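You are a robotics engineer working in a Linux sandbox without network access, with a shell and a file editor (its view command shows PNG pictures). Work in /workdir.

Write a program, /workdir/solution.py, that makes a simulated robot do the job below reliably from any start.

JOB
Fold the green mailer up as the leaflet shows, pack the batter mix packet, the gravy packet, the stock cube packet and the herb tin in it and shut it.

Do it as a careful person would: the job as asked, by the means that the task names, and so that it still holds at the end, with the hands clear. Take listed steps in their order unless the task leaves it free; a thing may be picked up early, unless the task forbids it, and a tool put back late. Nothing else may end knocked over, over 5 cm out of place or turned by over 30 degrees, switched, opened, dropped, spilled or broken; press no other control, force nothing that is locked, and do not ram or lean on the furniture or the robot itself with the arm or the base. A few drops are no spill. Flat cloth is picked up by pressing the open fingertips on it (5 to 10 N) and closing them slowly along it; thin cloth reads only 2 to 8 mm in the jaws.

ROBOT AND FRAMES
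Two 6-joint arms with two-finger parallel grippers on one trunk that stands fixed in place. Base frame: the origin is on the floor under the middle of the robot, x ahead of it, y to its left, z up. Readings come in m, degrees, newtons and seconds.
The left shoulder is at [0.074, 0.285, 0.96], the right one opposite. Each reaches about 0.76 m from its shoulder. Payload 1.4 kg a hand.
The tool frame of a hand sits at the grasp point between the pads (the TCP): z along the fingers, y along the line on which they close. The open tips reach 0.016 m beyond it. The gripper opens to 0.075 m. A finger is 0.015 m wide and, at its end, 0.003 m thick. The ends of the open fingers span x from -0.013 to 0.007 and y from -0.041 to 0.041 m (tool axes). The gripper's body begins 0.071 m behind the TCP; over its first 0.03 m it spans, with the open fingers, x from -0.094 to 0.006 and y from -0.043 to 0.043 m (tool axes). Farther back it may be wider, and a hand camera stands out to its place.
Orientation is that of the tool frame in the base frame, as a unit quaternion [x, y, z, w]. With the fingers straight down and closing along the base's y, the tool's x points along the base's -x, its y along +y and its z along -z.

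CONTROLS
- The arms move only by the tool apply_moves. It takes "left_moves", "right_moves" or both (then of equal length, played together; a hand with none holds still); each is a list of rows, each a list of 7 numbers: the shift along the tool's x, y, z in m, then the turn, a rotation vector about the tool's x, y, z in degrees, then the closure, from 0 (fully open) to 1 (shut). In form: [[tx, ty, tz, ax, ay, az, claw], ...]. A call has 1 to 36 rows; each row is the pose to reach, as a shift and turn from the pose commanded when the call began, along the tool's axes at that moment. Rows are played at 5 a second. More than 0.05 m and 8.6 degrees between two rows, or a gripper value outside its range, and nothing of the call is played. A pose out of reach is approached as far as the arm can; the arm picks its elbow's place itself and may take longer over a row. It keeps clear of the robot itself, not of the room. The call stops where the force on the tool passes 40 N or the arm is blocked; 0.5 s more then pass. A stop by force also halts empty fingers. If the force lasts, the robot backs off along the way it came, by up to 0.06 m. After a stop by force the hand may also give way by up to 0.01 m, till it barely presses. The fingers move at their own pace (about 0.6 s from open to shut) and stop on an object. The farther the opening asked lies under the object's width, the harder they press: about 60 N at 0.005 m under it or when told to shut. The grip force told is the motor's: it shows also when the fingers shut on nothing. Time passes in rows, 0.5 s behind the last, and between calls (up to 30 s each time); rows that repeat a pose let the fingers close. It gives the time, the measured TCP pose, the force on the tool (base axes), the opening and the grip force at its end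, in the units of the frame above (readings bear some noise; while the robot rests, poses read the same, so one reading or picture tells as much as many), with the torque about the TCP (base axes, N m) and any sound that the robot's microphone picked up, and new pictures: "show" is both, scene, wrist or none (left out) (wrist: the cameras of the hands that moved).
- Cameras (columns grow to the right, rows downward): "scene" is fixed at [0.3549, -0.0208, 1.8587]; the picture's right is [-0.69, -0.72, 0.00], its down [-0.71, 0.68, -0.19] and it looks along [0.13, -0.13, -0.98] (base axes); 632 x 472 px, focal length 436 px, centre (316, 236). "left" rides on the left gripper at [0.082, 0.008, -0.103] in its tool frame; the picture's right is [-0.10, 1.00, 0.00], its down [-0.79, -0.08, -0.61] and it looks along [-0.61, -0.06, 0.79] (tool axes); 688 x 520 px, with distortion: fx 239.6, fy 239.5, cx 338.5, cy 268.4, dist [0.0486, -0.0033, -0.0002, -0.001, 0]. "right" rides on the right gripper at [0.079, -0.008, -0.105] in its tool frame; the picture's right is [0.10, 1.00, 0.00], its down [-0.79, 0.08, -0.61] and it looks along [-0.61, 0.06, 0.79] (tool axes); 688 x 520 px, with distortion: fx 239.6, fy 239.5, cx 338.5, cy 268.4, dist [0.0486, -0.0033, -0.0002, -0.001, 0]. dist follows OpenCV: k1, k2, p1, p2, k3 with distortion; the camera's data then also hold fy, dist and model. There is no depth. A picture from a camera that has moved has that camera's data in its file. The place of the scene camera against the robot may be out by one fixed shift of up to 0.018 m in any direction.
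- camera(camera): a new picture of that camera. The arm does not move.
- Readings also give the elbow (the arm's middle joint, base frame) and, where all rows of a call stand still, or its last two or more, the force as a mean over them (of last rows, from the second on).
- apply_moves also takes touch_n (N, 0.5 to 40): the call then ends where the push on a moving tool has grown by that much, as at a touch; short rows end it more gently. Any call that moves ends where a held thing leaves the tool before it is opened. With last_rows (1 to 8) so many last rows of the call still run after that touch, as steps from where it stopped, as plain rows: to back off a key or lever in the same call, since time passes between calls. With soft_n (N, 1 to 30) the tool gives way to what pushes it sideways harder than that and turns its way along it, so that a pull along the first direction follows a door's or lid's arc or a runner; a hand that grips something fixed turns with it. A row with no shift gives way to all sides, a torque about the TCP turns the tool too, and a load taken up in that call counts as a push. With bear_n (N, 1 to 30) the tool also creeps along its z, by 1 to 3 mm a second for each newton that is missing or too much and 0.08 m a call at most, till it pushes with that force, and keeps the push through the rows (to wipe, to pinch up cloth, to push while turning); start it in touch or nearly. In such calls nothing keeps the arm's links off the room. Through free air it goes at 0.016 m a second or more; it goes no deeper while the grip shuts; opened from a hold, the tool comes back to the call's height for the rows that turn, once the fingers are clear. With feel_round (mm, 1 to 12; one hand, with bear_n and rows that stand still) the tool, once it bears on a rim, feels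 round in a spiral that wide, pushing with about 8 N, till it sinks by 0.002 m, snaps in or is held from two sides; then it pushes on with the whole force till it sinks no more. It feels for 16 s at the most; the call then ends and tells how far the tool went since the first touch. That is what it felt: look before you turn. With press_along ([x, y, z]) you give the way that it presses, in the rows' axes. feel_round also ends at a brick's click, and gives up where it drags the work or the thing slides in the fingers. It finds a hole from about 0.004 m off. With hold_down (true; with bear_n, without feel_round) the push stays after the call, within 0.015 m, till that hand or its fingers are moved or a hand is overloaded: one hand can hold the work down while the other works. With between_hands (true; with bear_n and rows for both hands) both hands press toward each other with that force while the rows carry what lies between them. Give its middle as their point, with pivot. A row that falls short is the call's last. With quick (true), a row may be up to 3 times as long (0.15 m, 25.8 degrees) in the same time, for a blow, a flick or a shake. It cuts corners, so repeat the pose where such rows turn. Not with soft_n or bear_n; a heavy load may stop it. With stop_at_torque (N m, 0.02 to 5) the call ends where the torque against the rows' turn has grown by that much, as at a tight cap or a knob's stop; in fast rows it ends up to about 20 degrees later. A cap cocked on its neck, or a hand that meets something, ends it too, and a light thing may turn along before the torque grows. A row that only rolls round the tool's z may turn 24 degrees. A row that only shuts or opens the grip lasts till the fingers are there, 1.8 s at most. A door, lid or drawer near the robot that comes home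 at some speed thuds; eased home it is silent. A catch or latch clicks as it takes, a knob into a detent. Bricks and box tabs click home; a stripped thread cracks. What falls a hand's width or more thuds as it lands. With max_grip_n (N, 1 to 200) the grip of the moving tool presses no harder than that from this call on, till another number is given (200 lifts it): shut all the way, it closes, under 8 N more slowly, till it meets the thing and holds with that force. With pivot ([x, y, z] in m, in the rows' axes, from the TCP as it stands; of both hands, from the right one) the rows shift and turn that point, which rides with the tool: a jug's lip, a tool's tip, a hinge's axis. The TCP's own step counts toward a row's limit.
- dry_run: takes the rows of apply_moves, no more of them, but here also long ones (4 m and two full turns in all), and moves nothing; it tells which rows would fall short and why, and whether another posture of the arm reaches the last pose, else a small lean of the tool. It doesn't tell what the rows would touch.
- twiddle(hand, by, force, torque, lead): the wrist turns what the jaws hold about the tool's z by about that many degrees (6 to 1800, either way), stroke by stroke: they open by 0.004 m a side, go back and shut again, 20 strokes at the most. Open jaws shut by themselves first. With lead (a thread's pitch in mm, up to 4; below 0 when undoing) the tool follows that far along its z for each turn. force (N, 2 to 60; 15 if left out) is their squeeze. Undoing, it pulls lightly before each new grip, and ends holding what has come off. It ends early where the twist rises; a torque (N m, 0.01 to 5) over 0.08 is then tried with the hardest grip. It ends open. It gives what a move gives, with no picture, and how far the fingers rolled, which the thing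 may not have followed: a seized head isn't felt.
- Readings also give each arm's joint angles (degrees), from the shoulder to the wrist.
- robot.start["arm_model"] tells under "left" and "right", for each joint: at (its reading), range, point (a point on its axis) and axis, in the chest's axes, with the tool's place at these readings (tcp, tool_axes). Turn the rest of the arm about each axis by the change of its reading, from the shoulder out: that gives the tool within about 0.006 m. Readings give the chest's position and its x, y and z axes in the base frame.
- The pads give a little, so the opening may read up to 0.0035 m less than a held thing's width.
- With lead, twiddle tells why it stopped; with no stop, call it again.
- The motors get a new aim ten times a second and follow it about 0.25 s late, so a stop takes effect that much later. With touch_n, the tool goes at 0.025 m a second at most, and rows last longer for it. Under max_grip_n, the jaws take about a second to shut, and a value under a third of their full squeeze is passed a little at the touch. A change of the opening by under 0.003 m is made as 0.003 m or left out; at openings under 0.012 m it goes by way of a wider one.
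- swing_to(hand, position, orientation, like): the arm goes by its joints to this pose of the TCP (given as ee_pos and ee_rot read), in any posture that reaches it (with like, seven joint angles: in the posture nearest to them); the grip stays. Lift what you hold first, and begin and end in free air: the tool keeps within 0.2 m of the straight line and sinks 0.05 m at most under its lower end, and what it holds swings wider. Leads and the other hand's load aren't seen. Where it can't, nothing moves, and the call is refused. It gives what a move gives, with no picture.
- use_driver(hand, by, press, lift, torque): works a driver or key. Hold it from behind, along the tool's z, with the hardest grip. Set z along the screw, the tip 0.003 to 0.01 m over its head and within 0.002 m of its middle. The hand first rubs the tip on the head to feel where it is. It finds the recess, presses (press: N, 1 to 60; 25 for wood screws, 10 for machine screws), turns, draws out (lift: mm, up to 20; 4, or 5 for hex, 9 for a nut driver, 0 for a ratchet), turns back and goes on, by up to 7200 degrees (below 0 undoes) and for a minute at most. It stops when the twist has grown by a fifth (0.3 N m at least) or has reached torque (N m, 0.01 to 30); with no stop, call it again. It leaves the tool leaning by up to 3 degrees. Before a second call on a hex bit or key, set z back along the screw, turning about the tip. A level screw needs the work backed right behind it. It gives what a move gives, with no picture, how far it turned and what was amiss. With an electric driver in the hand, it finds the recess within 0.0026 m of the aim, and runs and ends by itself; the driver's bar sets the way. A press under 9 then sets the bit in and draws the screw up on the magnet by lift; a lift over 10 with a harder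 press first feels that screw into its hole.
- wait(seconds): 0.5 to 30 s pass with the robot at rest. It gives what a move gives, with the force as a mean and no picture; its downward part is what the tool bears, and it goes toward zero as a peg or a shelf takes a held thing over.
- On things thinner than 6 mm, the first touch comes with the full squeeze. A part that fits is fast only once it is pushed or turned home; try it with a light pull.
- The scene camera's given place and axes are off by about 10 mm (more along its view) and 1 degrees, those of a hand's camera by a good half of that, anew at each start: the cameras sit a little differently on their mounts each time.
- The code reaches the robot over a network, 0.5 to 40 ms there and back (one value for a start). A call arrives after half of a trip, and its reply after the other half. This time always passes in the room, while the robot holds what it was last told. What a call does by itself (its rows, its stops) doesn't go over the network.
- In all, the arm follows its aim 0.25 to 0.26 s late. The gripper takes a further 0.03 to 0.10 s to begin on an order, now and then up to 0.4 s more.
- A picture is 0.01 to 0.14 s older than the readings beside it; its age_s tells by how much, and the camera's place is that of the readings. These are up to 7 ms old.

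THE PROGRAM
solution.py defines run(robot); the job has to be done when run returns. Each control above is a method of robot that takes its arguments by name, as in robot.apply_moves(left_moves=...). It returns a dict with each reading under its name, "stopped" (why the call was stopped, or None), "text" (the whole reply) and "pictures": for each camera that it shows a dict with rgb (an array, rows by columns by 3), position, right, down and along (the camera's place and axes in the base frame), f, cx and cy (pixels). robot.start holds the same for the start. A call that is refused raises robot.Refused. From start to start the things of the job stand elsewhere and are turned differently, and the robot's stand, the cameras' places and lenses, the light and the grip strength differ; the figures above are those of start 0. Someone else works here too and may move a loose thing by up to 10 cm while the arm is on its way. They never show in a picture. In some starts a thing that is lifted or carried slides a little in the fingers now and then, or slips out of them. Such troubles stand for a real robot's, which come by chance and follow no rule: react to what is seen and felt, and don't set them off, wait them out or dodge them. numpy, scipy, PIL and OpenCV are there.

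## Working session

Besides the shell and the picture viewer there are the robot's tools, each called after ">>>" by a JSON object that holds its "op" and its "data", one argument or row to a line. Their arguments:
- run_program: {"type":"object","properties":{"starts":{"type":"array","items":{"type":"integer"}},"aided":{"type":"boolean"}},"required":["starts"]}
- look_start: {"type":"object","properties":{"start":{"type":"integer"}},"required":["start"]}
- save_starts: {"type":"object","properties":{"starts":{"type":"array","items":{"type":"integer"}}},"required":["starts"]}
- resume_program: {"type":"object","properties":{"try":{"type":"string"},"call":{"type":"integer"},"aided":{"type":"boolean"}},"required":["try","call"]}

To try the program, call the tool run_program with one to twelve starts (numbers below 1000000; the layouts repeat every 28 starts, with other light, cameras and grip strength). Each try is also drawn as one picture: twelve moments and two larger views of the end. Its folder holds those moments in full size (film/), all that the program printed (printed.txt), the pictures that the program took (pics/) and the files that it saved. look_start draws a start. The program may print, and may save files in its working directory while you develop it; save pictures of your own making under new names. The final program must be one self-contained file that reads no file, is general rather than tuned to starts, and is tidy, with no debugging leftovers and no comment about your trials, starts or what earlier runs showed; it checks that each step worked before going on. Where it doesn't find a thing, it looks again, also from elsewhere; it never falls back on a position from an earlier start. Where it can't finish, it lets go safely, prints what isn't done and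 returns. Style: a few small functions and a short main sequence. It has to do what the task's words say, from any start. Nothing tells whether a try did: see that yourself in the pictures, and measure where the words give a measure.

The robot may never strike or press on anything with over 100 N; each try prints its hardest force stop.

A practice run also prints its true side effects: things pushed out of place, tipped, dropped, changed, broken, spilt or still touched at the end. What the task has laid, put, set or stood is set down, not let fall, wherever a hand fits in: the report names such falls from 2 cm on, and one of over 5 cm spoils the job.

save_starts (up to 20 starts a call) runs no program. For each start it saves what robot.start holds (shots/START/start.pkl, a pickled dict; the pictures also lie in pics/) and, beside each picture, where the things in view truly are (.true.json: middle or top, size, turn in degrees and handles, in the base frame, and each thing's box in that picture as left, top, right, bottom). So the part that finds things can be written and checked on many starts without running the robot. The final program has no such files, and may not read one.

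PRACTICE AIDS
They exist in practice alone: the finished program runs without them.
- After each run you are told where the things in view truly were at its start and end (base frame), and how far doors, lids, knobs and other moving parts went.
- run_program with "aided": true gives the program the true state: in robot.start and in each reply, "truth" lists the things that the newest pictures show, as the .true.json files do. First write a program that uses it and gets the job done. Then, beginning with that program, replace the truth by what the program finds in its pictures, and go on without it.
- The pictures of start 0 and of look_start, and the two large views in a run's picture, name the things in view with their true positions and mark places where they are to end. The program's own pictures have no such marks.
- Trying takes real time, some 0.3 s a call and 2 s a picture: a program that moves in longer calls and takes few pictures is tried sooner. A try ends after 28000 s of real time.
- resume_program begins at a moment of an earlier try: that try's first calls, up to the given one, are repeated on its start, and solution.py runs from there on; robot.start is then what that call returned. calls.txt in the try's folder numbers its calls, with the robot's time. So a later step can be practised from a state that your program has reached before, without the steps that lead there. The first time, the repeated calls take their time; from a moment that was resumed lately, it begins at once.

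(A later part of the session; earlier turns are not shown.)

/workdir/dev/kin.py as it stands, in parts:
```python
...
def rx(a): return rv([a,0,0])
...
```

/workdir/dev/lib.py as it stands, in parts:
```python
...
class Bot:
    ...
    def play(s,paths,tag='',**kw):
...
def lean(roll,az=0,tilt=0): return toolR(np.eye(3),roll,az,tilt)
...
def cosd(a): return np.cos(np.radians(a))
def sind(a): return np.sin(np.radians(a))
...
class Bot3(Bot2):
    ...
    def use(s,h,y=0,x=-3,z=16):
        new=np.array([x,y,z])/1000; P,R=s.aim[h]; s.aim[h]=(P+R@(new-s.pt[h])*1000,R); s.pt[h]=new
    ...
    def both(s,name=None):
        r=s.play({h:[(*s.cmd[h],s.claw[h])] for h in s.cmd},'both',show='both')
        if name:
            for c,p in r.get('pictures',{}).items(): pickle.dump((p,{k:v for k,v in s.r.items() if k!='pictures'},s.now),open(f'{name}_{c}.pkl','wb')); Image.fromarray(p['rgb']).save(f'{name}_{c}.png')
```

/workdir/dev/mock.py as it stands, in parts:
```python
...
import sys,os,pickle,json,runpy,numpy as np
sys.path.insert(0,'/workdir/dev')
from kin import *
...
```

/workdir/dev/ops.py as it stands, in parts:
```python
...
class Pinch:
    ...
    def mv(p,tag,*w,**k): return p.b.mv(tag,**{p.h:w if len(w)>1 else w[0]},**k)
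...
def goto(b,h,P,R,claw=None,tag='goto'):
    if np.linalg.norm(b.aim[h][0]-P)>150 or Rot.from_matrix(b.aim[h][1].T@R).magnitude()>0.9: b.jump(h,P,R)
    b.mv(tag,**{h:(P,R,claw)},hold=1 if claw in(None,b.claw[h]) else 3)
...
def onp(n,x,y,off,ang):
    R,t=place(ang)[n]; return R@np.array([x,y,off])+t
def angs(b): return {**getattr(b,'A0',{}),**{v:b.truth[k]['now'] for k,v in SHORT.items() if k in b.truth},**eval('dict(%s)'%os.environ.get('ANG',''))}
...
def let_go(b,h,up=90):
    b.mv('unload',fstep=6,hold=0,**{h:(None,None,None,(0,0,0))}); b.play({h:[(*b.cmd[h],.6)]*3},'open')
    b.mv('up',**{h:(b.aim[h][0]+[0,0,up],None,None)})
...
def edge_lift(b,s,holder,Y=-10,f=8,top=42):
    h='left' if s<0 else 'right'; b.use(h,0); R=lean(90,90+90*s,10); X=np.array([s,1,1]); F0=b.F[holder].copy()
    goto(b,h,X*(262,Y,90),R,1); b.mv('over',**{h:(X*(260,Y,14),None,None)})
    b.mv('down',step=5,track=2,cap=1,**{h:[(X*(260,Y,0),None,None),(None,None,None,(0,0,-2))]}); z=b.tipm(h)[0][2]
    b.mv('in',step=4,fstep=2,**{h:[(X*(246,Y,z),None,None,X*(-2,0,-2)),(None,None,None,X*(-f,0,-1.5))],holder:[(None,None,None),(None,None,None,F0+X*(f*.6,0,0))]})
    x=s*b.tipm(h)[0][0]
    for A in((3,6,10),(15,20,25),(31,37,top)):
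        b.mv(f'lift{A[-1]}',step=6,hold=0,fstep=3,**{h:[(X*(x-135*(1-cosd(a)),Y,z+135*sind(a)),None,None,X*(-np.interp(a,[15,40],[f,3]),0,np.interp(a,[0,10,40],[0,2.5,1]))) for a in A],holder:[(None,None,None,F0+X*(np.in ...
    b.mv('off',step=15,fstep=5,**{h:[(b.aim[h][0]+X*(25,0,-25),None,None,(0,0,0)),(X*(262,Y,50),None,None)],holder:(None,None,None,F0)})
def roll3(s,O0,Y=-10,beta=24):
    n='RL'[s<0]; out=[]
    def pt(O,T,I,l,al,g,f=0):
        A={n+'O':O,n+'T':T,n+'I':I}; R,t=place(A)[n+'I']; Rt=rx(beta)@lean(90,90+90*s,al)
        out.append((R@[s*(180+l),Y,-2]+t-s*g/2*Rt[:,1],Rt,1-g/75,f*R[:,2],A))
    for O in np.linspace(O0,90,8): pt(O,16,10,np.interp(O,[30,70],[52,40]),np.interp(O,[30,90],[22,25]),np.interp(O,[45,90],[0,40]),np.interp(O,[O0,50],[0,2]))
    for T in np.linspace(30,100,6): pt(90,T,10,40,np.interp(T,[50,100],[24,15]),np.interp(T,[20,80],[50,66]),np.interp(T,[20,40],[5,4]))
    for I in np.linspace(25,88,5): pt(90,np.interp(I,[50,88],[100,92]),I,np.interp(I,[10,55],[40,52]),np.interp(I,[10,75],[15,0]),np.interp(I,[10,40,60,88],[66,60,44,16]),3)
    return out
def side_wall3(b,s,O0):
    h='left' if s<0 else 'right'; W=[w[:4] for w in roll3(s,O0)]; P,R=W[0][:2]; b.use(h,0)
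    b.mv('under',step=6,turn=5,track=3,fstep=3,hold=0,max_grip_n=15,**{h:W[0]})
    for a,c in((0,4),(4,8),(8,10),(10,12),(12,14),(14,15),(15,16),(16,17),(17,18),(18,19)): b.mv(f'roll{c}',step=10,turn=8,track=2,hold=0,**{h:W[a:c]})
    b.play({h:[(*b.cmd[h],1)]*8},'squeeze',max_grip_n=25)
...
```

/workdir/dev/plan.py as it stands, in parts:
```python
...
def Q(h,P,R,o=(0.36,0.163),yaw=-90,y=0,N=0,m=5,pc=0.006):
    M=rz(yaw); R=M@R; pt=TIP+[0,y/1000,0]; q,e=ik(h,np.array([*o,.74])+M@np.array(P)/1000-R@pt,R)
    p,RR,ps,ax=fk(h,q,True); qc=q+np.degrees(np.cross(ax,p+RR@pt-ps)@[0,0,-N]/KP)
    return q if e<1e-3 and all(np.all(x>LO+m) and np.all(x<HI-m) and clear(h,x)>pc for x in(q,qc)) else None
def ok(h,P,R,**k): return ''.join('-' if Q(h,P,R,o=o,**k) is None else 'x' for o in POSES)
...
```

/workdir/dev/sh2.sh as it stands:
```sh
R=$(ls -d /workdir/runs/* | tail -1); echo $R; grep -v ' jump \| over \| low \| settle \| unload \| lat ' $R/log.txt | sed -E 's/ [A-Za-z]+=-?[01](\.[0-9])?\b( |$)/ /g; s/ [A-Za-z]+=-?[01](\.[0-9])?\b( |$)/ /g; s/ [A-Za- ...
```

>>> {"op": "resume_program", "data": {
  "try": "067_start21",
  "call": 346,
  "aided": true
}}

```text
start 21: the program ran to its end; ended at 534 s after 17 calls; force stops 0; side effects: kit box left front ear is still touched; kit box left back ear is still touched; kit box right inner is still touched; kit box left dust is still touched; picture: runs/068_start21/film.png
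truly, at the start (base frame, m): green mailer middle [0.414, 0.092, 0.741], turned -101.0 degrees; batter mix packet middle [0.533, -0.244, 0.755], turned -33.0 degrees; green mailer inside top [0.418, 0.091, 0.743], turned -101.0 degrees; gravy packet middle [0.489, -0.304, 0.754], turned -38.0 degrees; stock cube packet middle [0.445, -0.363, 0.753], turned -34.0 degrees; herb tin middle [0.401, -0.423, 0.754], turned -39.0 degrees; green mailer right front ear middle [0.291, -0.021, 0.741], turned to -0.0 degrees (shut 90.0, open 0.0); green mailer front wall middle [0.317, 0.112, 0.741], turned to 0.0 degrees (shut 90.0, open 0.0); green mailer right outer wall middle [0.386, -0.046, 0.741], turned to 0.0 degrees (shut 90.0, open 0.0); green mailer right wall top middle [0.378, -0.081, 0.741], turned to 0.0 degrees (shut 90.0, open 0.0); green mailer right inner wall middle [0.371, -0.116, 0.741], turned to 0.0 degrees (shut 90.0, open 0.0); green mailer right back ear middle [0.483, -0.06, 0.741], turned to 0.0 degrees (shut 90.0, open 0.0); small steel tray middle [0.469, -0.331, 0.746], turned -36.0 degrees; green mailer left front ear middle [0.345, 0.243, 0.741], turned to -0.0 degrees (shut 90.0, open 0.0); green mailer back wall middle [0.511, 0.072, 0.741], turned to -0.0 degrees (shut 90.0, open 0.0); green mailer left outer wall middle [0.442, 0.23, 0.741], turned to 0.0 degrees (shut 90.0, open 0.0)
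truly, at the end (base frame, m): green mailer middle [0.374, 0.167, 0.741], turned -93.0 degrees; batter mix packet middle [0.533, -0.244, 0.755], turned -33.0 degrees; gravy packet middle [0.489, -0.304, 0.754], turned -38.0 degrees; stock cube packet middle [0.445, -0.363, 0.753], turned -34.0 degrees; herb tin middle [0.401, -0.423, 0.754], turned -39.0 degrees; green mailer right wall top middle [0.368, 0.053, 0.807], turned to 81.3 degrees (shut 90.0, open 0.0); green mailer left back ear middle [0.414, 0.268, 0.772], turned to 93.4 degrees (shut 90.0, open 0.0); green mailer right outer wall middle [0.369, 0.054, 0.774], turned to 82.2 degrees (shut 90.0, open 0.0); green mailer right inner wall middle [0.37, 0.088, 0.804], turned to 22.5 degrees (shut 90.0, open 0.0); green mailer left outer wall middle [0.38, 0.308, 0.742], turned to 0.0 degrees (shut 90.0, open 0.0); green mailer left front ear middle [0.338, 0.272, 0.776], turned to 92.8 degrees (shut 90.0, open 0.0); green mailer right front ear middle [0.329, 0.063, 0.776], turned to 88.2 degrees (shut 90.0, open 0.0); green mailer left wall top middle [0.381, 0.343, 0.742], turned to -0.2 degrees (shut 90.0, open 0.0); green mailer right lid wing middle [0.433, 0.043, 0.873], turned to 0.0 degrees (shut 90.0, open 0.0); green mailer left lid wing middle [0.435, 0.284, 0.873], turned to 20.0 degrees (shut 90.0, open 0.0); green mailer back wall middle [0.44, 0.164, 0.774], turned to 90.8 degrees (shut 90.0, open 0.0)
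truly, parts that move: green mailer right front ear turns from 90 (shut) to 0 (open) degrees: -0 at the start, -0 to 92.4 on the way, 88.2 at the end; green mailer front wall turns from 90 (shut) to 0 (open) degrees: 0 at the start, 0 to 0 on the way, 0 at the end; green mailer right outer wall turns from 90 (shut) to 0 (open) degrees: 0 at the start, 0 to 90.4 on the way, 82.2 at the end; green mailer right wall top turns from 90 (shut) to 0 (open) degrees: 0 at the start, 0 to 81.3 on the way, 81.3 at the end; green mailer right inner wall turns from 90 (shut) to 0 (open) degrees: 0 at the start, 0 to 22.5 on the way, 22.5 at the end; green mailer right back ear turns from 90 (shut) to 0 (open) degrees: 0 at the start, 0 to 90 on the way, 89.3 at the end; green mailer left front ear turns from 90 (shut) to 0 (open) degrees: -0 at the start, -0 to 92.8 on the way, 92.8 at the end; green mailer back wall turns from 90 (shut) to 0 (open) degrees: -0 at the start, -0 to 90.8 on the way, 90.8 at the end
```

```bash
cd /workdir; bash dev/sh2.sh 40 | sed -E 's/ [A-Za-z]+=-?0\.[0-9]//g; s/ L[FB]e=[0-9.]+//g; s/\| l\([^|]*//'
```

```text
/workdir/runs/068_start21
#347 both | r(100 -7.8 70.0) e(-4 -2 -3) F(1 -1 4) g50 | M(-3 -3 1 y-3 t0) RFe=90.5 RBe=89.4 RO=85.7 RT=75.7 RI=13.3  
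[79.7086 -9.5621 77.5379]
#350 near | r(84 -7.1 74.1) e(-4 3 5) F(0 -2 6) g50 | M(0 0 1 y-3 t0) RFe=88.4 RBe=89.3 RO=84.5 RT=77.2 RI=16  
#351 both | r(84 -7.2 73.8) e(-4 3 5) F(0 -1 7) g50 | M(0 0 1 y-3 t0) LW=20.1 RFe=88.4 RBe=89.3 RO=84.5 RT=77.4 RI=16.1  
#353 near | r(88 -7.7 73.5) e(-6 2 5) F(-5 1 5) g50 | M(0 0 1 y-3 t0) LW=20.1 RFe=88.4 RBe=89.3 RO=84.3 RT=78.3 RI=16.4  
#354 both | r(88 -7.7 73.4) e(-6 2 4) F(-4 1 6) g50 | M(0 0 1 y-3 t0) LW=20.1 RFe=88.4 RBe=89.3 RO=84.1 RT=78.5 RI=16.4  
#355 press9 | r(91 -8.8 71.8) e(-3 1 3) F(-6 1 7) g50 | M(0 0 1 y-3 t0) LW=20.1 RFe=88.3 RBe=89.3 RO=84 RT=78.9 RI=16.9  
#356 both | r(91 -8.8 71.7) e(-3 1 3) F(-6 2 8) g50 | M(0 0 1 y-3 t0) LW=20.1 RFe=88.3 RBe=89.3 RO=83.9 RT=79.2 RI=16.9  
   PLATFORM cmd! right [ 94. -10.  69.]
   PLATFORM cmd! right [ 94. -10.  69.]
   PLATFORM cmd! right [ 94. -10.  69.]
#357 press12 | r(91 -9.8 70.6) e(-3 0 2) F(-4 2 9) g50 | M(0 0 1 y-3 t0) LW=20.1 RFe=88.3 RBe=89.3 RO=83.7 RT=79.5 RI=18.1  
#358 both | r(91 -9.8 70.4) e(-3 0 1) F(-5 2 8) g50 | M(0 0 1 y-3 t0) LW=20.1 RFe=88.3 RBe=89.3 RO=83.5 RT=79.9 RI=18.1  
   PLATFORM cmd! right [ 94. -10.  69.]
#359 press16 | r(94 -12.0 67.0) e(0 -2 -2) F(-6 3 10) g51 | M(0 0 1 y-3 t0) LW=20.1 RFe=88.2 RBe=89.3 RO=83.2 RT=80.5 RI=19.2  
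#360 both | r(94 -12.0 66.8) e(0 -2 -2) F(-7 2 10) g51 | M(0 0 1 y-3 t0) B=90.8 LW=20.1 RFe=88.2 RO=83 RT=80.8 RI=19.5  
#361 press20 | r(95 -13.3 65.1) e(1 -3 -4) F(-8 4 12) g51 | M(0 0 1 y-3 t0) B=90.8 LW=20.1 RFe=88.2 RO=82.6 RT=81 RI=21.3  
#362 both | r(95 -13.4 64.9) e(1 -3 -4) F(-8 3 11) g51 | M(0 0 1 y-3 t0) B=90.8 LW=20 RFe=88.2 RO=82.4 RT=81 RI=22.1  
#363 both | r(96 -13.4 64.6) e(2 -3 -4) F(-8 3 12) g51 | M(0 0 1 y-3 t0) B=90.8 LW=20 RFe=88.2 RO=82.2 RT=81.3 RI=22.5  
```

```bash
cd /workdir; grep -v 'PLATFORM\|SHORT' runs/065_start21/log.txt | sed -E 's/ [A-Za-z]+=-?[01](\.[0-9])?\b//g; s/ r\([-0-9 ]*\) F/ F/g' | tail -32 | cut -c1-200
```

```text
#317 raise | l(-103 23.9 27.4) e(-2 -2 -3) F(-1 3 3) g3 | M(0 0 1 y-0 t0) F=83.4 LW=21.4 LFe=89.4 RFe=82.2 LBe=90 RBe=88.2  
#318 set | l(-103 21.3 25.9) e(-2 -5 -5) F(-1 -1 12) g2 | M(0 0 1 y-0 t0) F=83.4 LW=21.4 LFe=89.4 RFe=82.2 LBe=90.2 RBe=88.2  
#319 unload | r(71 -72.0 38.7) e(0 2 -3) F(2 -2 0) g2 | M(0 0 2 y-0 t0) F=83.4 LW=21.3 LFe=89.4 RFe=82.2 LBe=90.2 RBe=88.2  
#320 open | r(73 -73.8 37.5) e(2 0 -4) F(1 -1 1) g30 | M(0 0 2 y-0 t0) F=82.3 LW=21.3 LFe=89.4 RFe=82.2 LBe=90.2 RBe=88.2  
#321 up | r(73 -72.4 126.7) e(2 1 -5) F(0 -2 -2) g30 | M(0 0 2 y-0 t0) F=81.8 B=89.4 LW=21.3 LFe=89.4 RFe=79.7 LBe=90.2  
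#322  | r(221 -14.2 151.8) e(1 6 2) F(-1 1 0) g0 | M(0 0 2 y-0 t0) F=81.8 B=89.4 LW=21.1 LFe=89.4 LBe=90.3  
#323 both | l(-103 21.2 25.8) e(-2 -5 -5) F(-1 0 11) g2 | r(221 -14.3 152.0) e(1 6 2) F(-1 1 1) g0 | M(0 0 2 y-0 t0) F=81.8 B=89.5 LW=21.1 LFe=89.4 LBe=90.3  
#324 goto | r(262 -11.2 86.3) e(0 -1 -4) F(1 -2 0) g0 | M(0 0 2 y-0 t0) F=81.8 B=89.5 LW=21 LFe=89.4 LBe=90.3  
#325 over | r(261 -10.2 12.6) e(1 0 -1) F(0 0 1) g0 | M(0 0 2 y-0 t0) B=89.5 LW=20.9 LFe=89.4 LBe=90.3  
#328 down | r(261 -11.6 -0.8) e(1 -2 -1) F(1 0 6) g0 | M(0 0 2 y-0 t0) B=89.6 LW=20.9 LFe=89.3 LBe=90.3  
#329 in | l(-101 21.1 25.4) e(0 -5 -5) F(-3 -2 14) g2 | r(240 -10.5 0.2) e(-6 -1 1) F(5 -1 2) g0 | M(0 0 2 y-0 t0) B=89.8 LW=20.8 LFe=89.8 LBe=91.1  
#330 lift10 | l(-101 21.1 25.3) e(0 -5 -5) F(-4 0 11) g2 | r(236 -16.2 23.7) e(-3 -6 1) F(8 -1 0) g0 | M(-1 -2 2 y-1 t0) B=89.9 LW=20.8 LFe=91.4 LBe=92.4 RO=2.8 RT=7.4 RI=7.1  
#331 lift25 | l(-102 21.3 25.4) e(0 -5 -5) F(-3 -1 12) g2 | r(222 -15.9 57.0) e(-5 -6 1) F(4 -1 1) g0 | M(-1 -2 2 y-1 t0) B=90 LW=20.8 LFe=91.4 LBe=92.4 RO=9.5 RT=17.9 RI=14.7  
#332 lift42 | l(-102 21.2 25.1) e(-1 -5 -6) F(-2 -3 13) g2 | r(202 -14.7 88.4) e(-3 -5 -1) F(2 -1 0) g0 | M(-1 -1 2 y-1 t0) B=90 LW=20.8 LFe=91.1 LBe=92.1 RO=25.4 RT=20.4 RI=13.6  
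#333 off | l(-103 21.4 24.9) e(-2 -5 -6) F(-1 -3 13) g2 | r(260 -10.7 49.6) e(-2 -1 0) F(-1 1 -2) g0 | M(-1 -1 2 y-1 t0) F=81.8 B=90.1 LW=20.8 LFe=91 LBe=91.9 RT=5.5  
#334 both | l(-103 21.4 24.9) e(-2 -5 -6) F(0 -2 13) g2 | r(260 -10.5 49.6) e(-2 0 0) F(-1 2 -1) g0 | M(-1 -1 2 y-1 t0) F=81.8 B=90.1 LW=20.8 LFe=91 LBe=91.9 RT=5.5  
#335 pre | r(264 -11.5 54.4) e(2 -1 -3) F(-1 1 1) g0 | M(0 0 2 y0 t0) F=81.8 B=90.1 LW=20.8 LFe=91 LBe=91.9 RT=5.5  
#338 low | r(211 -8.2 47.0) e(0 2 0) F(1 -1 1) g0 | M(0 0 2 y0 t0) B=90.2 LW=20.7 LFe=91 LBe=91.8 RO=4.9 RT=5.5  
#342 roll4 | r(172 -11.0 96.5) e(-1 -2 0) F(0 -1 -1) g8 | M(0 0 2 y0 t0) LW=20.5 LFe=91 RFe=79.7 LBe=91.8 RO=4.9 RT=5.5  
#346 roll8 | r(122 -6.8 101.1) e(4 0 -4) F(2 -2 0) g40 | M(0 0 2 y0 t0) LW=20.4 LFe=91 RFe=79.7 LBe=91.8 RBe=88.2 RO=4.9 RT=5.5  
#349 roll10 | r(105 -7.1 86.7) e(4 -2 -5) F(2 -1 0) g54 | M(0 0 2 y0 t0) LW=20.3 LFe=91 RFe=79.7 LBe=91.8 RBe=88.2 RO=4.9 RT=5.5  
#351 roll12 | r(100 -6.4 64.2) e(7 -1 -5) F(1 -2 1) g64 | M(0 0 2 y0 t0) LW=20.3 LFe=91 RFe=79.7 LBe=91.8 RBe=88.2 RO=4.9 RT=5.5  
#353 roll14 | r(105 -5.4 42.0) e(10 1 -4) F(2 -1 1) g67 | M(0 0 2 y0 t0) LW=20.2 LFe=91 RFe=79.7 LBe=91.8 RBe=88.2 RO=4.9 RT=5.5  
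#354 roll15 | r(94 -4.6 40.4) e(-1 3 4) F(2 -1 0) g64 | M(0 0 2 y0 t0) LW=20.2 LFe=91 RFe=79.7 LBe=91.8 RBe=88.2 RO=4.9 RT=5.5  
#355 roll16 | r(101 -8.1 27.5) e(3 0 2) F(2 -1 1) g61 | M(0 0 2 y0 t0) LW=20.2 LFe=91 RFe=79.7 LBe=91.9 RBe=88.2 RO=4.9 RT=5.5  
#356 roll17 | r(102 -6.2 19.1) e(1 3 1) F(3 -2 0) g48 | M(0 0 2 y0 t0) LW=20.2 LFe=91 RFe=79.7 LBe=91.9 RBe=88.2 RO=4.9 RT=5.5  
#357 roll18 | r(104 -7.8 19.3) e(0 2 4) F(3 -1 1) g34 | M(0 0 2 y0 t0) LW=20.1 LFe=91 RFe=79.7 LBe=91.8 RBe=88.2 RO=4.9 RT=5.5  
#358 roll19 | r(105 -7.4 18.9) e(-2 3 4) F(0 -1 1) g22 | M(0 0 2 y0 t0) LW=20.1 LFe=91 RFe=79.7 LBe=91.8 RBe=88.2 RO=4.9 RT=5.5  
#359 squeeze | r(104 -6.5 19.3) e(-3 4 5) F(1 0 1) g2 | M(0 0 2 y0 t0) LW=19.9 LFe=90.7 RFe=88.1 LBe=91.6 RBe=88 RO=4.9 RT=5.5  
#360 both | l(-103 20.5 24.6) e(-2 -5 -6) F(0 -1 11) g2 | r(104 -6.5 19.3) e(-3 4 5) F(0 0 0) g2 | M(0 0 2 y0 t0) LW=19.9 LFe=90.7 RFe=88.2 LBe=91.6 RBe=88 RO=4.9 RT=5.5  
#361 open | r(104 -6.6 19.3) e(-3 3 5) F(1 0 0) g37 | M(0 0 2 y0 t0) LW=19.8 LFe=90.7 RFe=86.4 LBe=91.6 RBe=88 RO=4.9 RT=5.5  
#362 both | l(-103 20.5 24.6) e(-2 -5 -6) F(0 0 10) g2 | r(104 -6.6 19.3) e(-3 3 5) F(0 -1 0) g37 | M(0 0 2 y0 t0) LW=19.8 LFe=90.7 RFe=86.4 LBe=91.6 RBe=88 RO=4.9 RT=5.5  
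```

```bash
cd /workdir; python3 - <<'E'
s=open('dev/ops.py').read()
s=s.replace("    b.mv('off',step=15,fstep=5,**{h:[(b.aim[h][0]+X*(25,0,-25),None,None,(0,0,0)),(X*(262,Y,50),None,None)],holder:(None,None,None,F0)})\n","")
s=s.replace("def roll3(s,O0,Y=-10,beta=24)","def roll3(s,O0,Y=-12,beta=31)")
open('dev/ops.py','w').write(s)
E
cat > solution.py <<'E'
import sys,time; sys.path.insert(0,'/workdir/dev')
from ops import *
@guard
def run(robot):
    b=Bot3(robot,'/workdir/runs/065_start21/st/317.pkl')
    b.mv('F90',fstep=2,right=(onp('F',73,-106.5,0,{'F':91}),rx(-1)@lean(180,180,30),None,(0,2,-5)))
    b.mv('deep',step=4,fstep=3,hold=2,max_grip_n=4,left=((-104,18,6),lean(90,90,35),None,(0,-1,-10)))
    b.mv('set',fstep=3,hold=4,max_grip_n=50,left=(None,None,None,(0,0,-12))); b.both('h')
    let_go(b,'right'); b.both()
    edge_lift(b,1,'left'); side_wall3(b,1,32); b.both('s6')
    b.play({'right':[(*b.cmd['right'],.5)]*4},'open'); b.both('s7')
E
ANG=F=81,B=87 python3 dev/mock.py 21 /workdir/runs/065_start21/st/r317.pkl; grep -A1 '!\|EXC' /tmp/mock/log.txt | head -5 | cut -c1-200
```

```text
mock done 44 calls 48 s
```

>>> {"op": "resume_program", "data": {
  "try": "065_start21",
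  "call": 317,
  "aided": true
}}

```text
start 21: the program ran to its end; ended at 532 s after 44 calls; force stops 0; side effects: kit box left back ear is still touched; kit box right inner is still touched; kit box left dust is still touched; picture: runs/069_start21/film.png
truly, at the start (base frame, m): green mailer middle [0.414, 0.092, 0.741], turned -101.0 degrees; batter mix packet middle [0.533, -0.244, 0.755], turned -33.0 degrees; green mailer inside top [0.418, 0.091, 0.743], turned -101.0 degrees; gravy packet middle [0.489, -0.304, 0.754], turned -38.0 degrees; stock cube packet middle [0.445, -0.363, 0.753], turned -34.0 degrees; herb tin middle [0.401, -0.423, 0.754], turned -39.0 degrees; green mailer right front ear middle [0.291, -0.021, 0.741], turned to -0.0 degrees (shut 90.0, open 0.0); green mailer front wall middle [0.317, 0.112, 0.741], turned to 0.0 degrees (shut 90.0, open 0.0); green mailer right outer wall middle [0.386, -0.046, 0.741], turned to 0.0 degrees (shut 90.0, open 0.0); green mailer right wall top middle [0.378, -0.081, 0.741], turned to 0.0 degrees (shut 90.0, open 0.0); green mailer right inner wall middle [0.371, -0.116, 0.741], turned to 0.0 degrees (shut 90.0, open 0.0); green mailer right back ear middle [0.483, -0.06, 0.741], turned to 0.0 degrees (shut 90.0, open 0.0); small steel tray middle [0.469, -0.331, 0.746], turned -36.0 degrees; green mailer left front ear middle [0.345, 0.243, 0.741], turned to -0.0 degrees (shut 90.0, open 0.0); green mailer back wall middle [0.511, 0.072, 0.741], turned to -0.0 degrees (shut 90.0, open 0.0); green mailer left outer wall middle [0.442, 0.23, 0.741], turned to 0.0 degrees (shut 90.0, open 0.0)
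truly, at the end (base frame, m): green mailer middle [0.378, 0.164, 0.741], turned -90.0 degrees; batter mix packet middle [0.533, -0.244, 0.755], turned -33.0 degrees; gravy packet middle [0.489, -0.304, 0.754], turned -38.0 degrees; stock cube packet middle [0.445, -0.363, 0.753], turned -34.0 degrees; herb tin middle [0.401, -0.423, 0.754], turned -39.0 degrees; green mailer right front ear middle [0.337, 0.059, 0.776], turned to 89.9 degrees (shut 90.0, open 0.0); green mailer right outer wall middle [0.378, 0.056, 0.774], turned to 90.3 degrees (shut 90.0, open 0.0); green mailer left back ear middle [0.414, 0.269, 0.772], turned to 89.9 degrees (shut 90.0, open 0.0); green mailer right inner wall middle [0.378, 0.064, 0.778], turned to 120.3 degrees (shut 90.0, open 0.0); green mailer left outer wall middle [0.378, 0.305, 0.742], turned to 0.0 degrees (shut 90.0, open 0.0); green mailer right wall top middle [0.378, 0.059, 0.809], turned to 54.7 degrees (shut 90.0, open 0.0); green mailer left front ear middle [0.337, 0.269, 0.776], turned to 89.3 degrees (shut 90.0, open 0.0); green mailer left wall top middle [0.378, 0.341, 0.742], turned to -0.2 degrees (shut 90.0, open 0.0); green mailer left inner wall middle [0.378, 0.376, 0.742], turned to 0.8 degrees (shut 90.0, open 0.0); green mailer back wall middle [0.444, 0.164, 0.774], turned to 91.4 degrees (shut 90.0, open 0.0); green mailer front wall middle [0.307, 0.164, 0.774], turned to 82.8 degrees (shut 90.0, open 0.0)
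truly, parts that move: green mailer right front ear turns from 90 (shut) to 0 (open) degrees: -0 at the start, -13.1 to 149.5 on the way, 89.9 at the end; green mailer front wall turns from 90 (shut) to 0 (open) degrees: 0 at the start, 0 to 141.2 on the way, 82.8 at the end; green mailer right outer wall turns from 90 (shut) to 0 (open) degrees: 0 at the start, 0 to 90.4 on the way, 90.3 at the end; green mailer right wall top turns from 90 (shut) to 0 (open) degrees: 0 at the start, -0.4 to 57.5 on the way, 54.7 at the end; green mailer right inner wall turns from 90 (shut) to 0 (open) degrees: 0 at the start, 0 to 122 on the way, 120.3 at the end; green mailer right back ear turns from 90 (shut) to 0 (open) degrees: 0 at the start, -0.9 to 152.5 on the way, 89.9 at the end; green mailer left front ear turns from 90 (shut) to 0 (open) degrees: -0 at the start, -13.1 to 155 on the way, 89.3 at the end; green mailer back wall turns from 90 (shut) to 0 (open) degrees: -0 at the start, -0 to 111.5 on the way, 91.4 at the end
```

```bash
cd /workdir; bash dev/sh2.sh 40 | sed -E 's/ [A-Za-z]+=-?0\.[0-9]//g; s/ [LR][FB]e=[0-9.]+//g; s/ LW=[0-9.]+//'
```

```text
/workdir/runs/069_start21
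#318 F90 | r(73 -65.9 38.1) e(0 0 -3) F(1 -3 3) g2 | M(0 0 1 y-0 t0) F=91.2  
#319 deep | l(-105 18.8 10.6) e(-1 1 5) F(-1 -6 23) g3 | M(0 0 1 y-0 t0) F=91.1 B=92  
#320 set | l(-106 18.8 10.3) e(-2 1 4) F(0 -8 25) g2 | M(0 0 1 y-0 t0) F=91.1 B=92  
#321 both | l(-106 18.8 10.3) e(-2 1 4) F(0 -8 25) g2 | r(73 -65.4 38.0) e(0 0 -4) F(0 -3 4) g2 | M(0 0 1 y-0 t0) F=91.1 B=92  
#323 open | r(71 -66.5 39.5) e(-2 -1 -2) F(-1 0 0) g30 | M(0 0 1 y-0 t0) F=82.3 B=92  
#324 up | r(76 -67.4 127.4) e(3 -2 -4) F(1 -1 -2) g30 | M(0 0 1 y-0 t0) F=82.3 B=92  
#325 both | l(-105 18.9 10.3) e(-1 1 4) F(0 -8 24) g2 | r(77 -68.4 127.1) e(4 -3 -4) F(0 0 -1) g30 | M(0 0 1 y-0 t0) F=82.3 B=92  
#327 goto | r(259 -2.6 96.5) e(-3 7 7) F(0 -1 1) g0 | M(0 0 1 y-0 t0) F=82.3 B=92  
#331 down | r(260 -10.1 -0.9) e(0 0 -1) F(1 0 5) g0 | M(0 1 1 y-0 t0) B=92  
#332 in | l(-103 19.1 10.4) e(1 1 4) F(-4 -7 26) g2 | r(240 -10.1 -0.0) e(-6 0 1) F(8 -2 2) g0 | M(0 1 1 y-0 t0) B=92  
#333 lift10 | l(-103 19.1 10.4) e(1 1 4) F(-4 -7 26) g2 | r(237 -9.1 25.1) e(-2 1 3) F(7 -1 0) g0 | M(0 1 1 y-0 t0) B=92 RO=2.1 RT=8.7 RI=8.5  
#334 lift25 | l(-103 19.3 10.6) e(1 1 5) F(-3 -7 25) g2 | r(222 -9.5 59.0) e(-6 1 3) F(6 0 0) g0 | M(0 1 1 y-0 t0) B=92 RO=8.7 RT=21.9 RI=14.7  
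#335 lift42 | l(-104 19.4 10.7) e(0 1 5) F(-2 -6 25) g2 | r(201 -9.7 88.7) e(-5 0 -1) F(2 0 -1) g0 | M(0 1 2 y-0 t0) B=92 RO=22.5 RT=27.8 RI=13.9  
#338 under | r(205 -10.6 80.3) e(8 1 -3) F(3 2 1) g0 | M(0 1 1 y-0 t0) B=92 RO=19.7 RT=27.8 RI=12.6  
#342 roll4 | r(153 -11.0 107.6) e(-5 0 3) F(3 -1 0) g10 | M(0 1 1 y-0 t0) RO=49.9 RT=34.6 RI=10.2  
#346 roll8 | r(115 -10.4 98.3) e(6 -3 -4) F(3 -1 2) g40 | M(0 1 1 y-0 t0) RW=-3.5 RO=82.9 RT=31.3 RI=8.5  
#348 roll10 | r(103 -9.6 84.6) e(5 -4 -2) F(6 -2 5) g57 | M(0 1 1 y-0 t0) RW=-4.8 RO=87.2 RT=47.9 RI=15.7  
#350 roll12 | r(92 -7.0 65.6) e(0 -1 -1) F(3 -3 4) g64 | M(0 1 1 y-0 t0) RW=-2.8 RO=88.3 RT=53.1 RI=43.1  
#352 roll14 | r(88 -3.1 51.0) e(-7 5 4) F(0 -2 5) g67 | M(0 1 1 y-0 t0) RO=88.8 RT=50.8 RI=62.4  
#353 roll15 | r(96 -4.6 39.1) e(0 4 3) F(0 -1 3) g64 | M(0 1 1 y-0 t0) RO=89.8 RT=48.9 RI=84.2  
#354 roll16 | r(99 -6.3 27.7) e(0 4 2) F(0 -1 2) g61 | M(0 1 1 y-0 t0) RO=90.4 RT=48.7 RI=98.2  
#355 roll17 | r(98 -7.2 23.0) e(-3 4 5) F(0 -1 1) g47 | M(0 1 1 y-0 t0) RO=90.4 RT=49 RI=104.7  
#356 roll18 | r(97 -8.2 21.2) e(-7 4 5) F(-1 0 1) g33 | M(0 1 1 y-0 t0) RO=90.4 RT=49.6 RI=109.1  
#357 roll19 | r(100 -8.6 19.9) e(-7 3 5) F(-3 1 2) g20 | M(0 1 1 y-0 t0) RO=90.2 RT=52.3 RI=115.2  
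#358 squeeze | r(105 -8.4 18.9) e(-2 4 4) F(-4 1 1) g8 | M(0 1 1 y-0 t0) RO=90.4 RT=57.4 RI=122  
#359 both | l(-103 19.8 11.0) e(1 2 5) F(-2 -7 25) g2 | r(105 -8.4 18.9) e(-2 4 4) F(-4 2 1) g8 | M(0 1 1 y-0 t0) F=82.7 B=91.4 RO=90.4 RT=57.5 RI=121.9  
#360 open | r(113 -13.2 15.0) e(6 -1 0) F(-2 0 2) g38 | M(0 1 1 y-0 t0) F=82.8 B=91.4 RO=90.4 RT=54.7 RI=120.3  
#361 both | l(-103 19.9 11.0) e(1 2 5) F(-1 -7 25) g2 | r(113 -13.3 15.0) e(6 -1 0) F(-2 0 1) g38 | M(0 1 1 y-0 t0) F=82.8 B=91.4 RO=90.3 RT=54.7 RI=120.3  
```

```bash
cd /workdir; cat dev/kin.py; cat > /tmp/t1.py <<'E'
import sys; sys.path.insert(0,'/workdir/dev')
from plan import *
for az in (0,15,30,45):
  for t in (40,50,55):
    for dr in (180,165,150):
        R=lean(az+dr,az,t); P=np.array([-85,5,60.]); q=Q('left',P,R,o=(.385,.164),m=-99,pc=-9)
        e=R@np.array([-sind(35),0,-cosd(35)])
        print(az,t,dr,ok('left',P,R,N=14),None if q is None else q.round(), 'edge',e.round(2),'y',R[:,1].round(2))
E
python3 /tmp/t1.py
```

```text
import numpy as np
from scipy.spatial.transform import Rotation as Rot
np.set_printoptions(precision=4,suppress=True,linewidth=200)
def rv(v): return Rot.from_rotvec(np.radians(v)).as_matrix()
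def rx(a): return rv([a,0,0])
def ry(a): return rv([0,a,0])
def rz(a): return rv([0,0,a])
DOWN=np.diag([-1.,1,-1])
LO=np.array([-148,-88,2,-88,2,-118.]); HI=np.array([173,118,175,88,178,118.])
Q0=np.array([0,0,90,90,90,0.])
def chain(hand):
    s=1 if hand=='left' else -1
    P=np.array([[.06,.3*s,-.0409],[.08,.3*s,0],[.08,.3*s,.264],[.325,.3*s,.324],[.3645,.3*s,.25],[.325,.3*s,.2147]])+[0,0,.96]
    A=np.array([[0,0,-s],[0,1,0],[0,1,0],[0,1,0],[s,0,0],[0,0,s]],float)
    return P,A,np.array([.281,.3*s,.0837+.96])
def rod(a,t):
    K=np.array([[0,-a[2],a[1]],[a[2],0,-a[0]],[-a[1],a[0],0]]); return np.eye(3)+np.sin(t)*K+(1-np.cos(t))*K@K
def fk(hand,q,full=False):
    P,A,tcp=chain(hand); R=np.eye(3); t=np.zeros(3); ps=[];ax=[]
    for i in range(6):
        ps.append(R@P[i]+t); ax.append(R@A[i])
        Ri=rod(A[i],np.radians(q[i]-Q0[i])); t=t+R@(P[i]-Ri@P[i]); R=R@Ri
    p=R@tcp+t
    if full: return p,R@DOWN,np.array(ps),np.array(ax)
    return p,R@DOWN
def jac(hand,q):
    p,R,ps,ax=fk(hand,q,True)
    return np.r_[np.cross(ax,p-ps).T,ax.T]
def ik(hand,p,R,q=None):
    s=1 if hand=='left' else -1
    if q is None:
        az=np.degrees(np.arctan2(p[1]-.3*s,p[0]-.06)); q=np.array([-s*az,40,90,40,90,0.])
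    q=np.array(q,float)
    for it in range(60):
        pp,RR,ps,ax=fk(hand,q,True)
        e=np.r_[p-pp,0.2*Rot.from_matrix(R@RR.T).as_rotvec()]
        if np.linalg.norm(e)<1e-5: break
        J=np.r_[np.cross(ax,pp-ps).T,0.2*ax.T]
        d=np.degrees(J.T@np.linalg.solve(J@J.T+1e-4*np.eye(6),e)); d*=min(1,20/np.abs(d).max())
        q=np.clip(q+d,LO,HI)
    return q,np.linalg.norm(e)
def q6(r,h): return np.delete(np.array(r[h+'_joint angles']),2)
def grav(h,q):
    p,R,ps,ax=fk(h,q,True)
    ms=[(1.2,(ps[1]+ps[2])/2,2),(1.0,(ps[2]+ps[3])/2,3),(0.45,ps[4],4),(0.4,ps[5],5),(0.6,p+R@[-0.04,0,-0.11],6)]
    return np.array([sum(m*9.81*np.cross(c-ps[i],[0,0,-1])@ax[i] for m,c,l in ms if l>i) for i in range(6)])
0 40 180 xxxxx [-16.  39. 111.  44.  52.  69.] edge [-0.97  0.    0.26] y [-0. -1. -0.]
0 40 165 xxxxx [-16.  40. 108.  45.  52.  55.] edge [-0.95  0.15  0.27] y [-0.2  -0.97 -0.17]
0 40 150 xxxxx [-15.  41. 106.  46.  52.  41.] edge [-0.91  0.29  0.31] y [-0.38 -0.87 -0.32]
0 50 180 xxxxx [-19.  46. 106.  49.  44.  62.] edge [-1.    0.    0.09] y [-0. -1. -0.]
0 50 165 xxxxx [-19.  47. 104.  50.  43.  47.] edge [-0.98  0.15  0.1 ] y [-0.17 -0.97 -0.2 ]
0 50 150 xxxxx [-18.  48. 101.  51.  43.  34.] edge [-0.95  0.29  0.15] y [-0.32 -0.87 -0.38]
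0 55 180 xxxxx [-20.  50. 104.  53.  40.  57.] edge [-1.  0. -0.] y [-0. -1. -0.]
0 55 165 xxxxx [-20.  51. 101.  54.  39.  43.] edge [-0.99  0.15  0.02] y [-0.15 -0.97 -0.21]
0 55 150 xxxxx [-19.  51.  99.  55.  39.  29.] edge [-0.96  0.29  0.06] y [-0.29 -0.87 -0.41]
15 40 180 xxxxx [-18.  31. 125.  26.  50.  87.] edge [-0.93 -0.25  0.26] y [ 0.26 -0.97  0.  ]
15 40 165 xxxxx [-17.  32. 123.  27.  50.  72.] edge [-0.96 -0.1   0.27] y [ 0.06 -0.98 -0.17]
15 40 150 xxxxx [-17.  33. 120.  28.  50.  58.] edge [-0.95  0.04  0.31] y [-0.15 -0.94 -0.32]
15 50 180 xxxxx [-21.  37. 124.  26.  40.  81.] edge [-0.96 -0.26  0.09] y [ 0.26 -0.97  0.  ]
15 50 165 xxxxx [-20.  38. 121.  27.  40.  66.] edge [-0.99 -0.11  0.1 ] y [ 0.09 -0.98 -0.2 ]
15 50 150 xxxxx [-20.  39. 119.  29.  40.  52.] edge [-0.99  0.03  0.15] y [-0.09 -0.92 -0.38]
15 55 180 xxxxx [-22.  41. 122.  27.  36.  78.] edge [-0.97 -0.26 -0.  ] y [ 0.26 -0.97  0.  ]
15 55 165 xxxxx [-22.  41. 120.  28.  36.  63.] edge [-0.99 -0.11  0.02] y [ 0.11 -0.97 -0.21]
15 55 150 xxxxx [-21.  42. 117.  29.  35.  49.] edge [-1.    0.03  0.06] y [-0.05 -0.91 -0.41]
30 40 180 -xx-x [-17.  23. 140.   6.  51. 107.] edge [-0.84 -0.48  0.26] y [ 0.5  -0.87  0.  ]
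30 40 165 xxxxx [-17.  25. 137.   8.  51.  92.] edge [-0.9  -0.35  0.27] y [ 0.31 -0.94 -0.17]
30 40 150 xxxxx [-17.  25. 134.  10.  51.  77.] edge [-0.93 -0.21  0.31] y [ 0.1  -0.94 -0.32]
30 50 180 -xx-x [-21.  29. 141.  -1.  41. 104.] edge [-0.86 -0.5   0.09] y [ 0.5  -0.87  0.  ]
30 50 165 xxxxx [-21.  30. 138.   1.  41.  89.] edge [-0.93 -0.36  0.1 ] y [ 0.34 -0.92 -0.2 ]
30 50 150 xxxxx [-21.  31. 136.   2.  41.  75.] edge [-0.96 -0.23  0.15] y [ 0.15 -0.91 -0.38]
30 55 180 -xx-x [-22.  33. 141.  -5.  36. 104.] edge [-0.87 -0.5   0.  ] y [ 0.5  -0.87  0.  ]
30 55 165 xxxxx [-22.  34. 138.  -3.  36.  88.] edge [-0.93 -0.37  0.02] y [ 0.35 -0.91 -0.21]
30 55 150 xxxxx [-22.  34. 136.  -1.  36.  74.] edge [-0.97 -0.23  0.06] y [ 0.18 -0.89 -0.41]
45 40 180 --x-x None edge [-0.68 -0.68  0.26] y [ 0.71 -0.71  0.  ]
45 40 165 -xx-x [-15.  19. 150. -11.  56. 112.] edge [-0.78 -0.57  0.27] y [ 0.54 -0.82 -0.17]
45 40 150 xxxxx [-15.  19. 147.  -9.  56.  97.] edge [-0.84 -0.44  0.31] y [ 0.34 -0.88 -0.32]
45 50 180 --x-x None edge [-0.7  -0.7   0.09] y [ 0.71 -0.71  0.  ]
45 50 165 -xx-x [-18.  26. 154. -28.  47. 113.] edge [-0.8  -0.59  0.1 ] y [ 0.57 -0.8  -0.2 ]
45 50 150 xxxxx [-19.  26. 151. -25.  47.  97.] edge [-0.87 -0.47  0.15] y [ 0.39 -0.84 -0.38]
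45 55 180 --x-x None edge [-0.71 -0.71  0.  ] y [ 0.71 -0.71  0.  ]
45 55 165 -xx-x [-20.  31. 155. -37.  42. 114.] edge [-0.8  -0.59  0.02] y [ 0.58 -0.79 -0.21]
45 55 150 -xxxx [-20.  31. 152. -34.  42.  99.] edge [-0.88 -0.47  0.06] y [ 0.41 -0.82 -0.41]
```

```bash
cd /workdir; cat >> dev/ops.py <<'E'
def press_ears(b,N=14):
    h='left'; A=angs(b); R=lean(180,0,50); b.use(h,0,x=-23,z=-2); g=66
    def pose(B):
        Pb=onp('LBe',-105-34,126,0,{'B':B,'LBe':90}); return np.array([-106,Pb[1]-g/2-2,Pb[2]])
    goto(b,h,pose(A['B'])+[-20,0,70],R,1-g/75); b.mv('over',**{h:(pose(A['B'])+[0,0,10],None,None)}); b.both('e0')
    b.mv('touch',step=4,track=2,cap=1,**{h:[(pose(A['B']),None,None),(None,None,None,(0,0,-3))]}); b.both()
    b.mv('raise',step=4,track=2,cap=3,verbose=True,**{h:[(pose(a),None,None,(0,-1,-5)) for a in np.linspace(A['B'],91,3)[1:]]})
    b.mv('set',fstep=3,hold=3,**{h:(None,None,None,(0,0,-N))})
E
cat > solution.py <<'E'
import sys,time; sys.path.insert(0,'/workdir/dev')
from ops import *
@guard
def run(robot):
    b=Bot3(robot,'/workdir/runs/065_start21/st/317.pkl'); b.A0=dict(B=77)
    let_go(b,'left',70); b.mv(left=(b.aim['left'][0]+[-50,-20,30],None,None))
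    b.mv('F90',fstep=2,right=(onp('F',73,-106.5,0,{'F':91}),rx(-1)@lean(180,180,30),None,(0,2,-5))); b.both()
    press_ears(b); b.both('h')
    let_go(b,'right'); b.both()
    edge_lift(b,1,'left'); side_wall3(b,1,32); b.both('s6')
    b.play({'right':[(*b.cmd['right'],.5)]*4},'open'); b.both('s7')
E
ANG=F=81,B=77 python3 dev/mock.py 21 /workdir/runs/065_start21/st/r317.pkl; grep -A1 '!\|EXC' /tmp/mock/log.txt | head -8 | cut -c1-200
```

```text
mock done 60 calls 61 s
```

>>> {"op": "resume_program", "data": {
  "try": "065_start21",
  "call": 317,
  "aided": true
}}

```text
start 21: the program ran to its end; ended at 547 s after 60 calls; force stops 0; side effects: kit box right inner is still touched; kit box left front ear is still touched; kit box right roll is still touched; picture: runs/070_start21/film.png
truly, at the start (base frame, m): green mailer middle [0.414, 0.092, 0.741], turned -101.0 degrees; batter mix packet middle [0.533, -0.244, 0.755], turned -33.0 degrees; green mailer inside top [0.418, 0.091, 0.743], turned -101.0 degrees; gravy packet middle [0.489, -0.304, 0.754], turned -38.0 degrees; stock cube packet middle [0.445, -0.363, 0.753], turned -34.0 degrees; herb tin middle [0.401, -0.423, 0.754], turned -39.0 degrees; green mailer right front ear middle [0.291, -0.021, 0.741], turned to -0.0 degrees (shut 90.0, open 0.0); green mailer front wall middle [0.317, 0.112, 0.741], turned to 0.0 degrees (shut 90.0, open 0.0); green mailer right outer wall middle [0.386, -0.046, 0.741], turned to 0.0 degrees (shut 90.0, open 0.0); green mailer right wall top middle [0.378, -0.081, 0.741], turned to 0.0 degrees (shut 90.0, open 0.0); green mailer right inner wall middle [0.371, -0.116, 0.741], turned to 0.0 degrees (shut 90.0, open 0.0); green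 mailer right back ear middle [0.483, -0.06, 0.741], turned to 0.0 degrees (shut 90.0, open 0.0); small steel tray middle [0.469, -0.331, 0.746], turned -36.0 degrees; green mailer left front ear middle [0.345, 0.243, 0.741], turned to -0.0 degrees (shut 90.0, open 0.0); green mailer back wall middle [0.511, 0.072, 0.741], turned to -0.0 degrees (shut 90.0, open 0.0); green mailer left outer wall middle [0.442, 0.23, 0.741], turned to 0.0 degrees (shut 90.0, open 0.0)
truly, at the end (base frame, m): green mailer middle [0.38, 0.165, 0.741], turned -91.0 degrees; batter mix packet middle [0.533, -0.244, 0.755], turned -33.0 degrees; green mailer inside top [0.384, 0.165, 0.743], turned -91.0 degrees; gravy packet middle [0.489, -0.304, 0.754], turned -38.0 degrees; stock cube packet middle [0.445, -0.363, 0.753], turned -34.0 degrees; herb tin middle [0.401, -0.423, 0.754], turned -39.0 degrees; green mailer right outer wall middle [0.379, 0.056, 0.774], turned to 89.5 degrees (shut 90.0, open 0.0); green mailer right inner wall middle [0.379, 0.072, 0.781], turned to 112.7 degrees (shut 90.0, open 0.0); green mailer right front ear middle [0.343, 0.06, 0.772], turned to 89.6 degrees (shut 90.0, open 0.0); green mailer right wall top middle [0.379, 0.059, 0.809], turned to 49.1 degrees (shut 90.0, open 0.0); green mailer right back ear middle [0.421, 0.06, 0.777], turned to 89.5 degrees (shut 90.0, open 0.0); green mailer left front ear middle [0.345, 0.267, 0.772], turned to 96.8 degrees (shut 90.0, open 0.0); green mailer left back ear middle [0.423, 0.267, 0.777], turned to 95.7 degrees (shut 90.0, open 0.0); green mailer left outer wall middle [0.382, 0.306, 0.742], turned to 0.1 degrees (shut 90.0, open 0.0); green mailer left lid wing middle [0.459, 0.284, 0.873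], turned to 21.3 degrees (shut 90.0, open 0.0); green mailer left wall top middle [0.382, 0.342, 0.742], turned to -0.2 degrees (shut 90.0, open 0.0)
truly, parts that move: green mailer right front ear turns from 90 (shut) to 0 (open) degrees: -0 at the start, -0 to 90.1 on the way, 89.6 at the end; green mailer front wall turns from 90 (shut) to 0 (open) degrees: 0 at the start, 0 to 91.6 on the way, 91 at the end; green mailer right outer wall turns from 90 (shut) to 0 (open) degrees: 0 at the start, 0 to 90.4 on the way, 89.5 at the end; green mailer right wall top turns from 90 (shut) to 0 (open) degrees: 0 at the start, 0 to 56.7 on the way, 49.1 at the end; green mailer right inner wall turns from 90 (shut) to 0 (open) degrees: 0 at the start, 0 to 113 on the way, 112.7 at the end; green mailer right back ear turns from 90 (shut) to 0 (open) degrees: 0 at the start, 0 to 98 on the way, 89.5 at the end; green mailer left front ear turns from 90 (shut) to 0 (open) degrees: -0 at the start, -0 to 97.3 on the way, 96.8 at the end; green mailer back wall turns from 90 (shut) to 0 (open) degrees: -0 at the start, -0 to 75.3 on the way, 75.3 at the end
```

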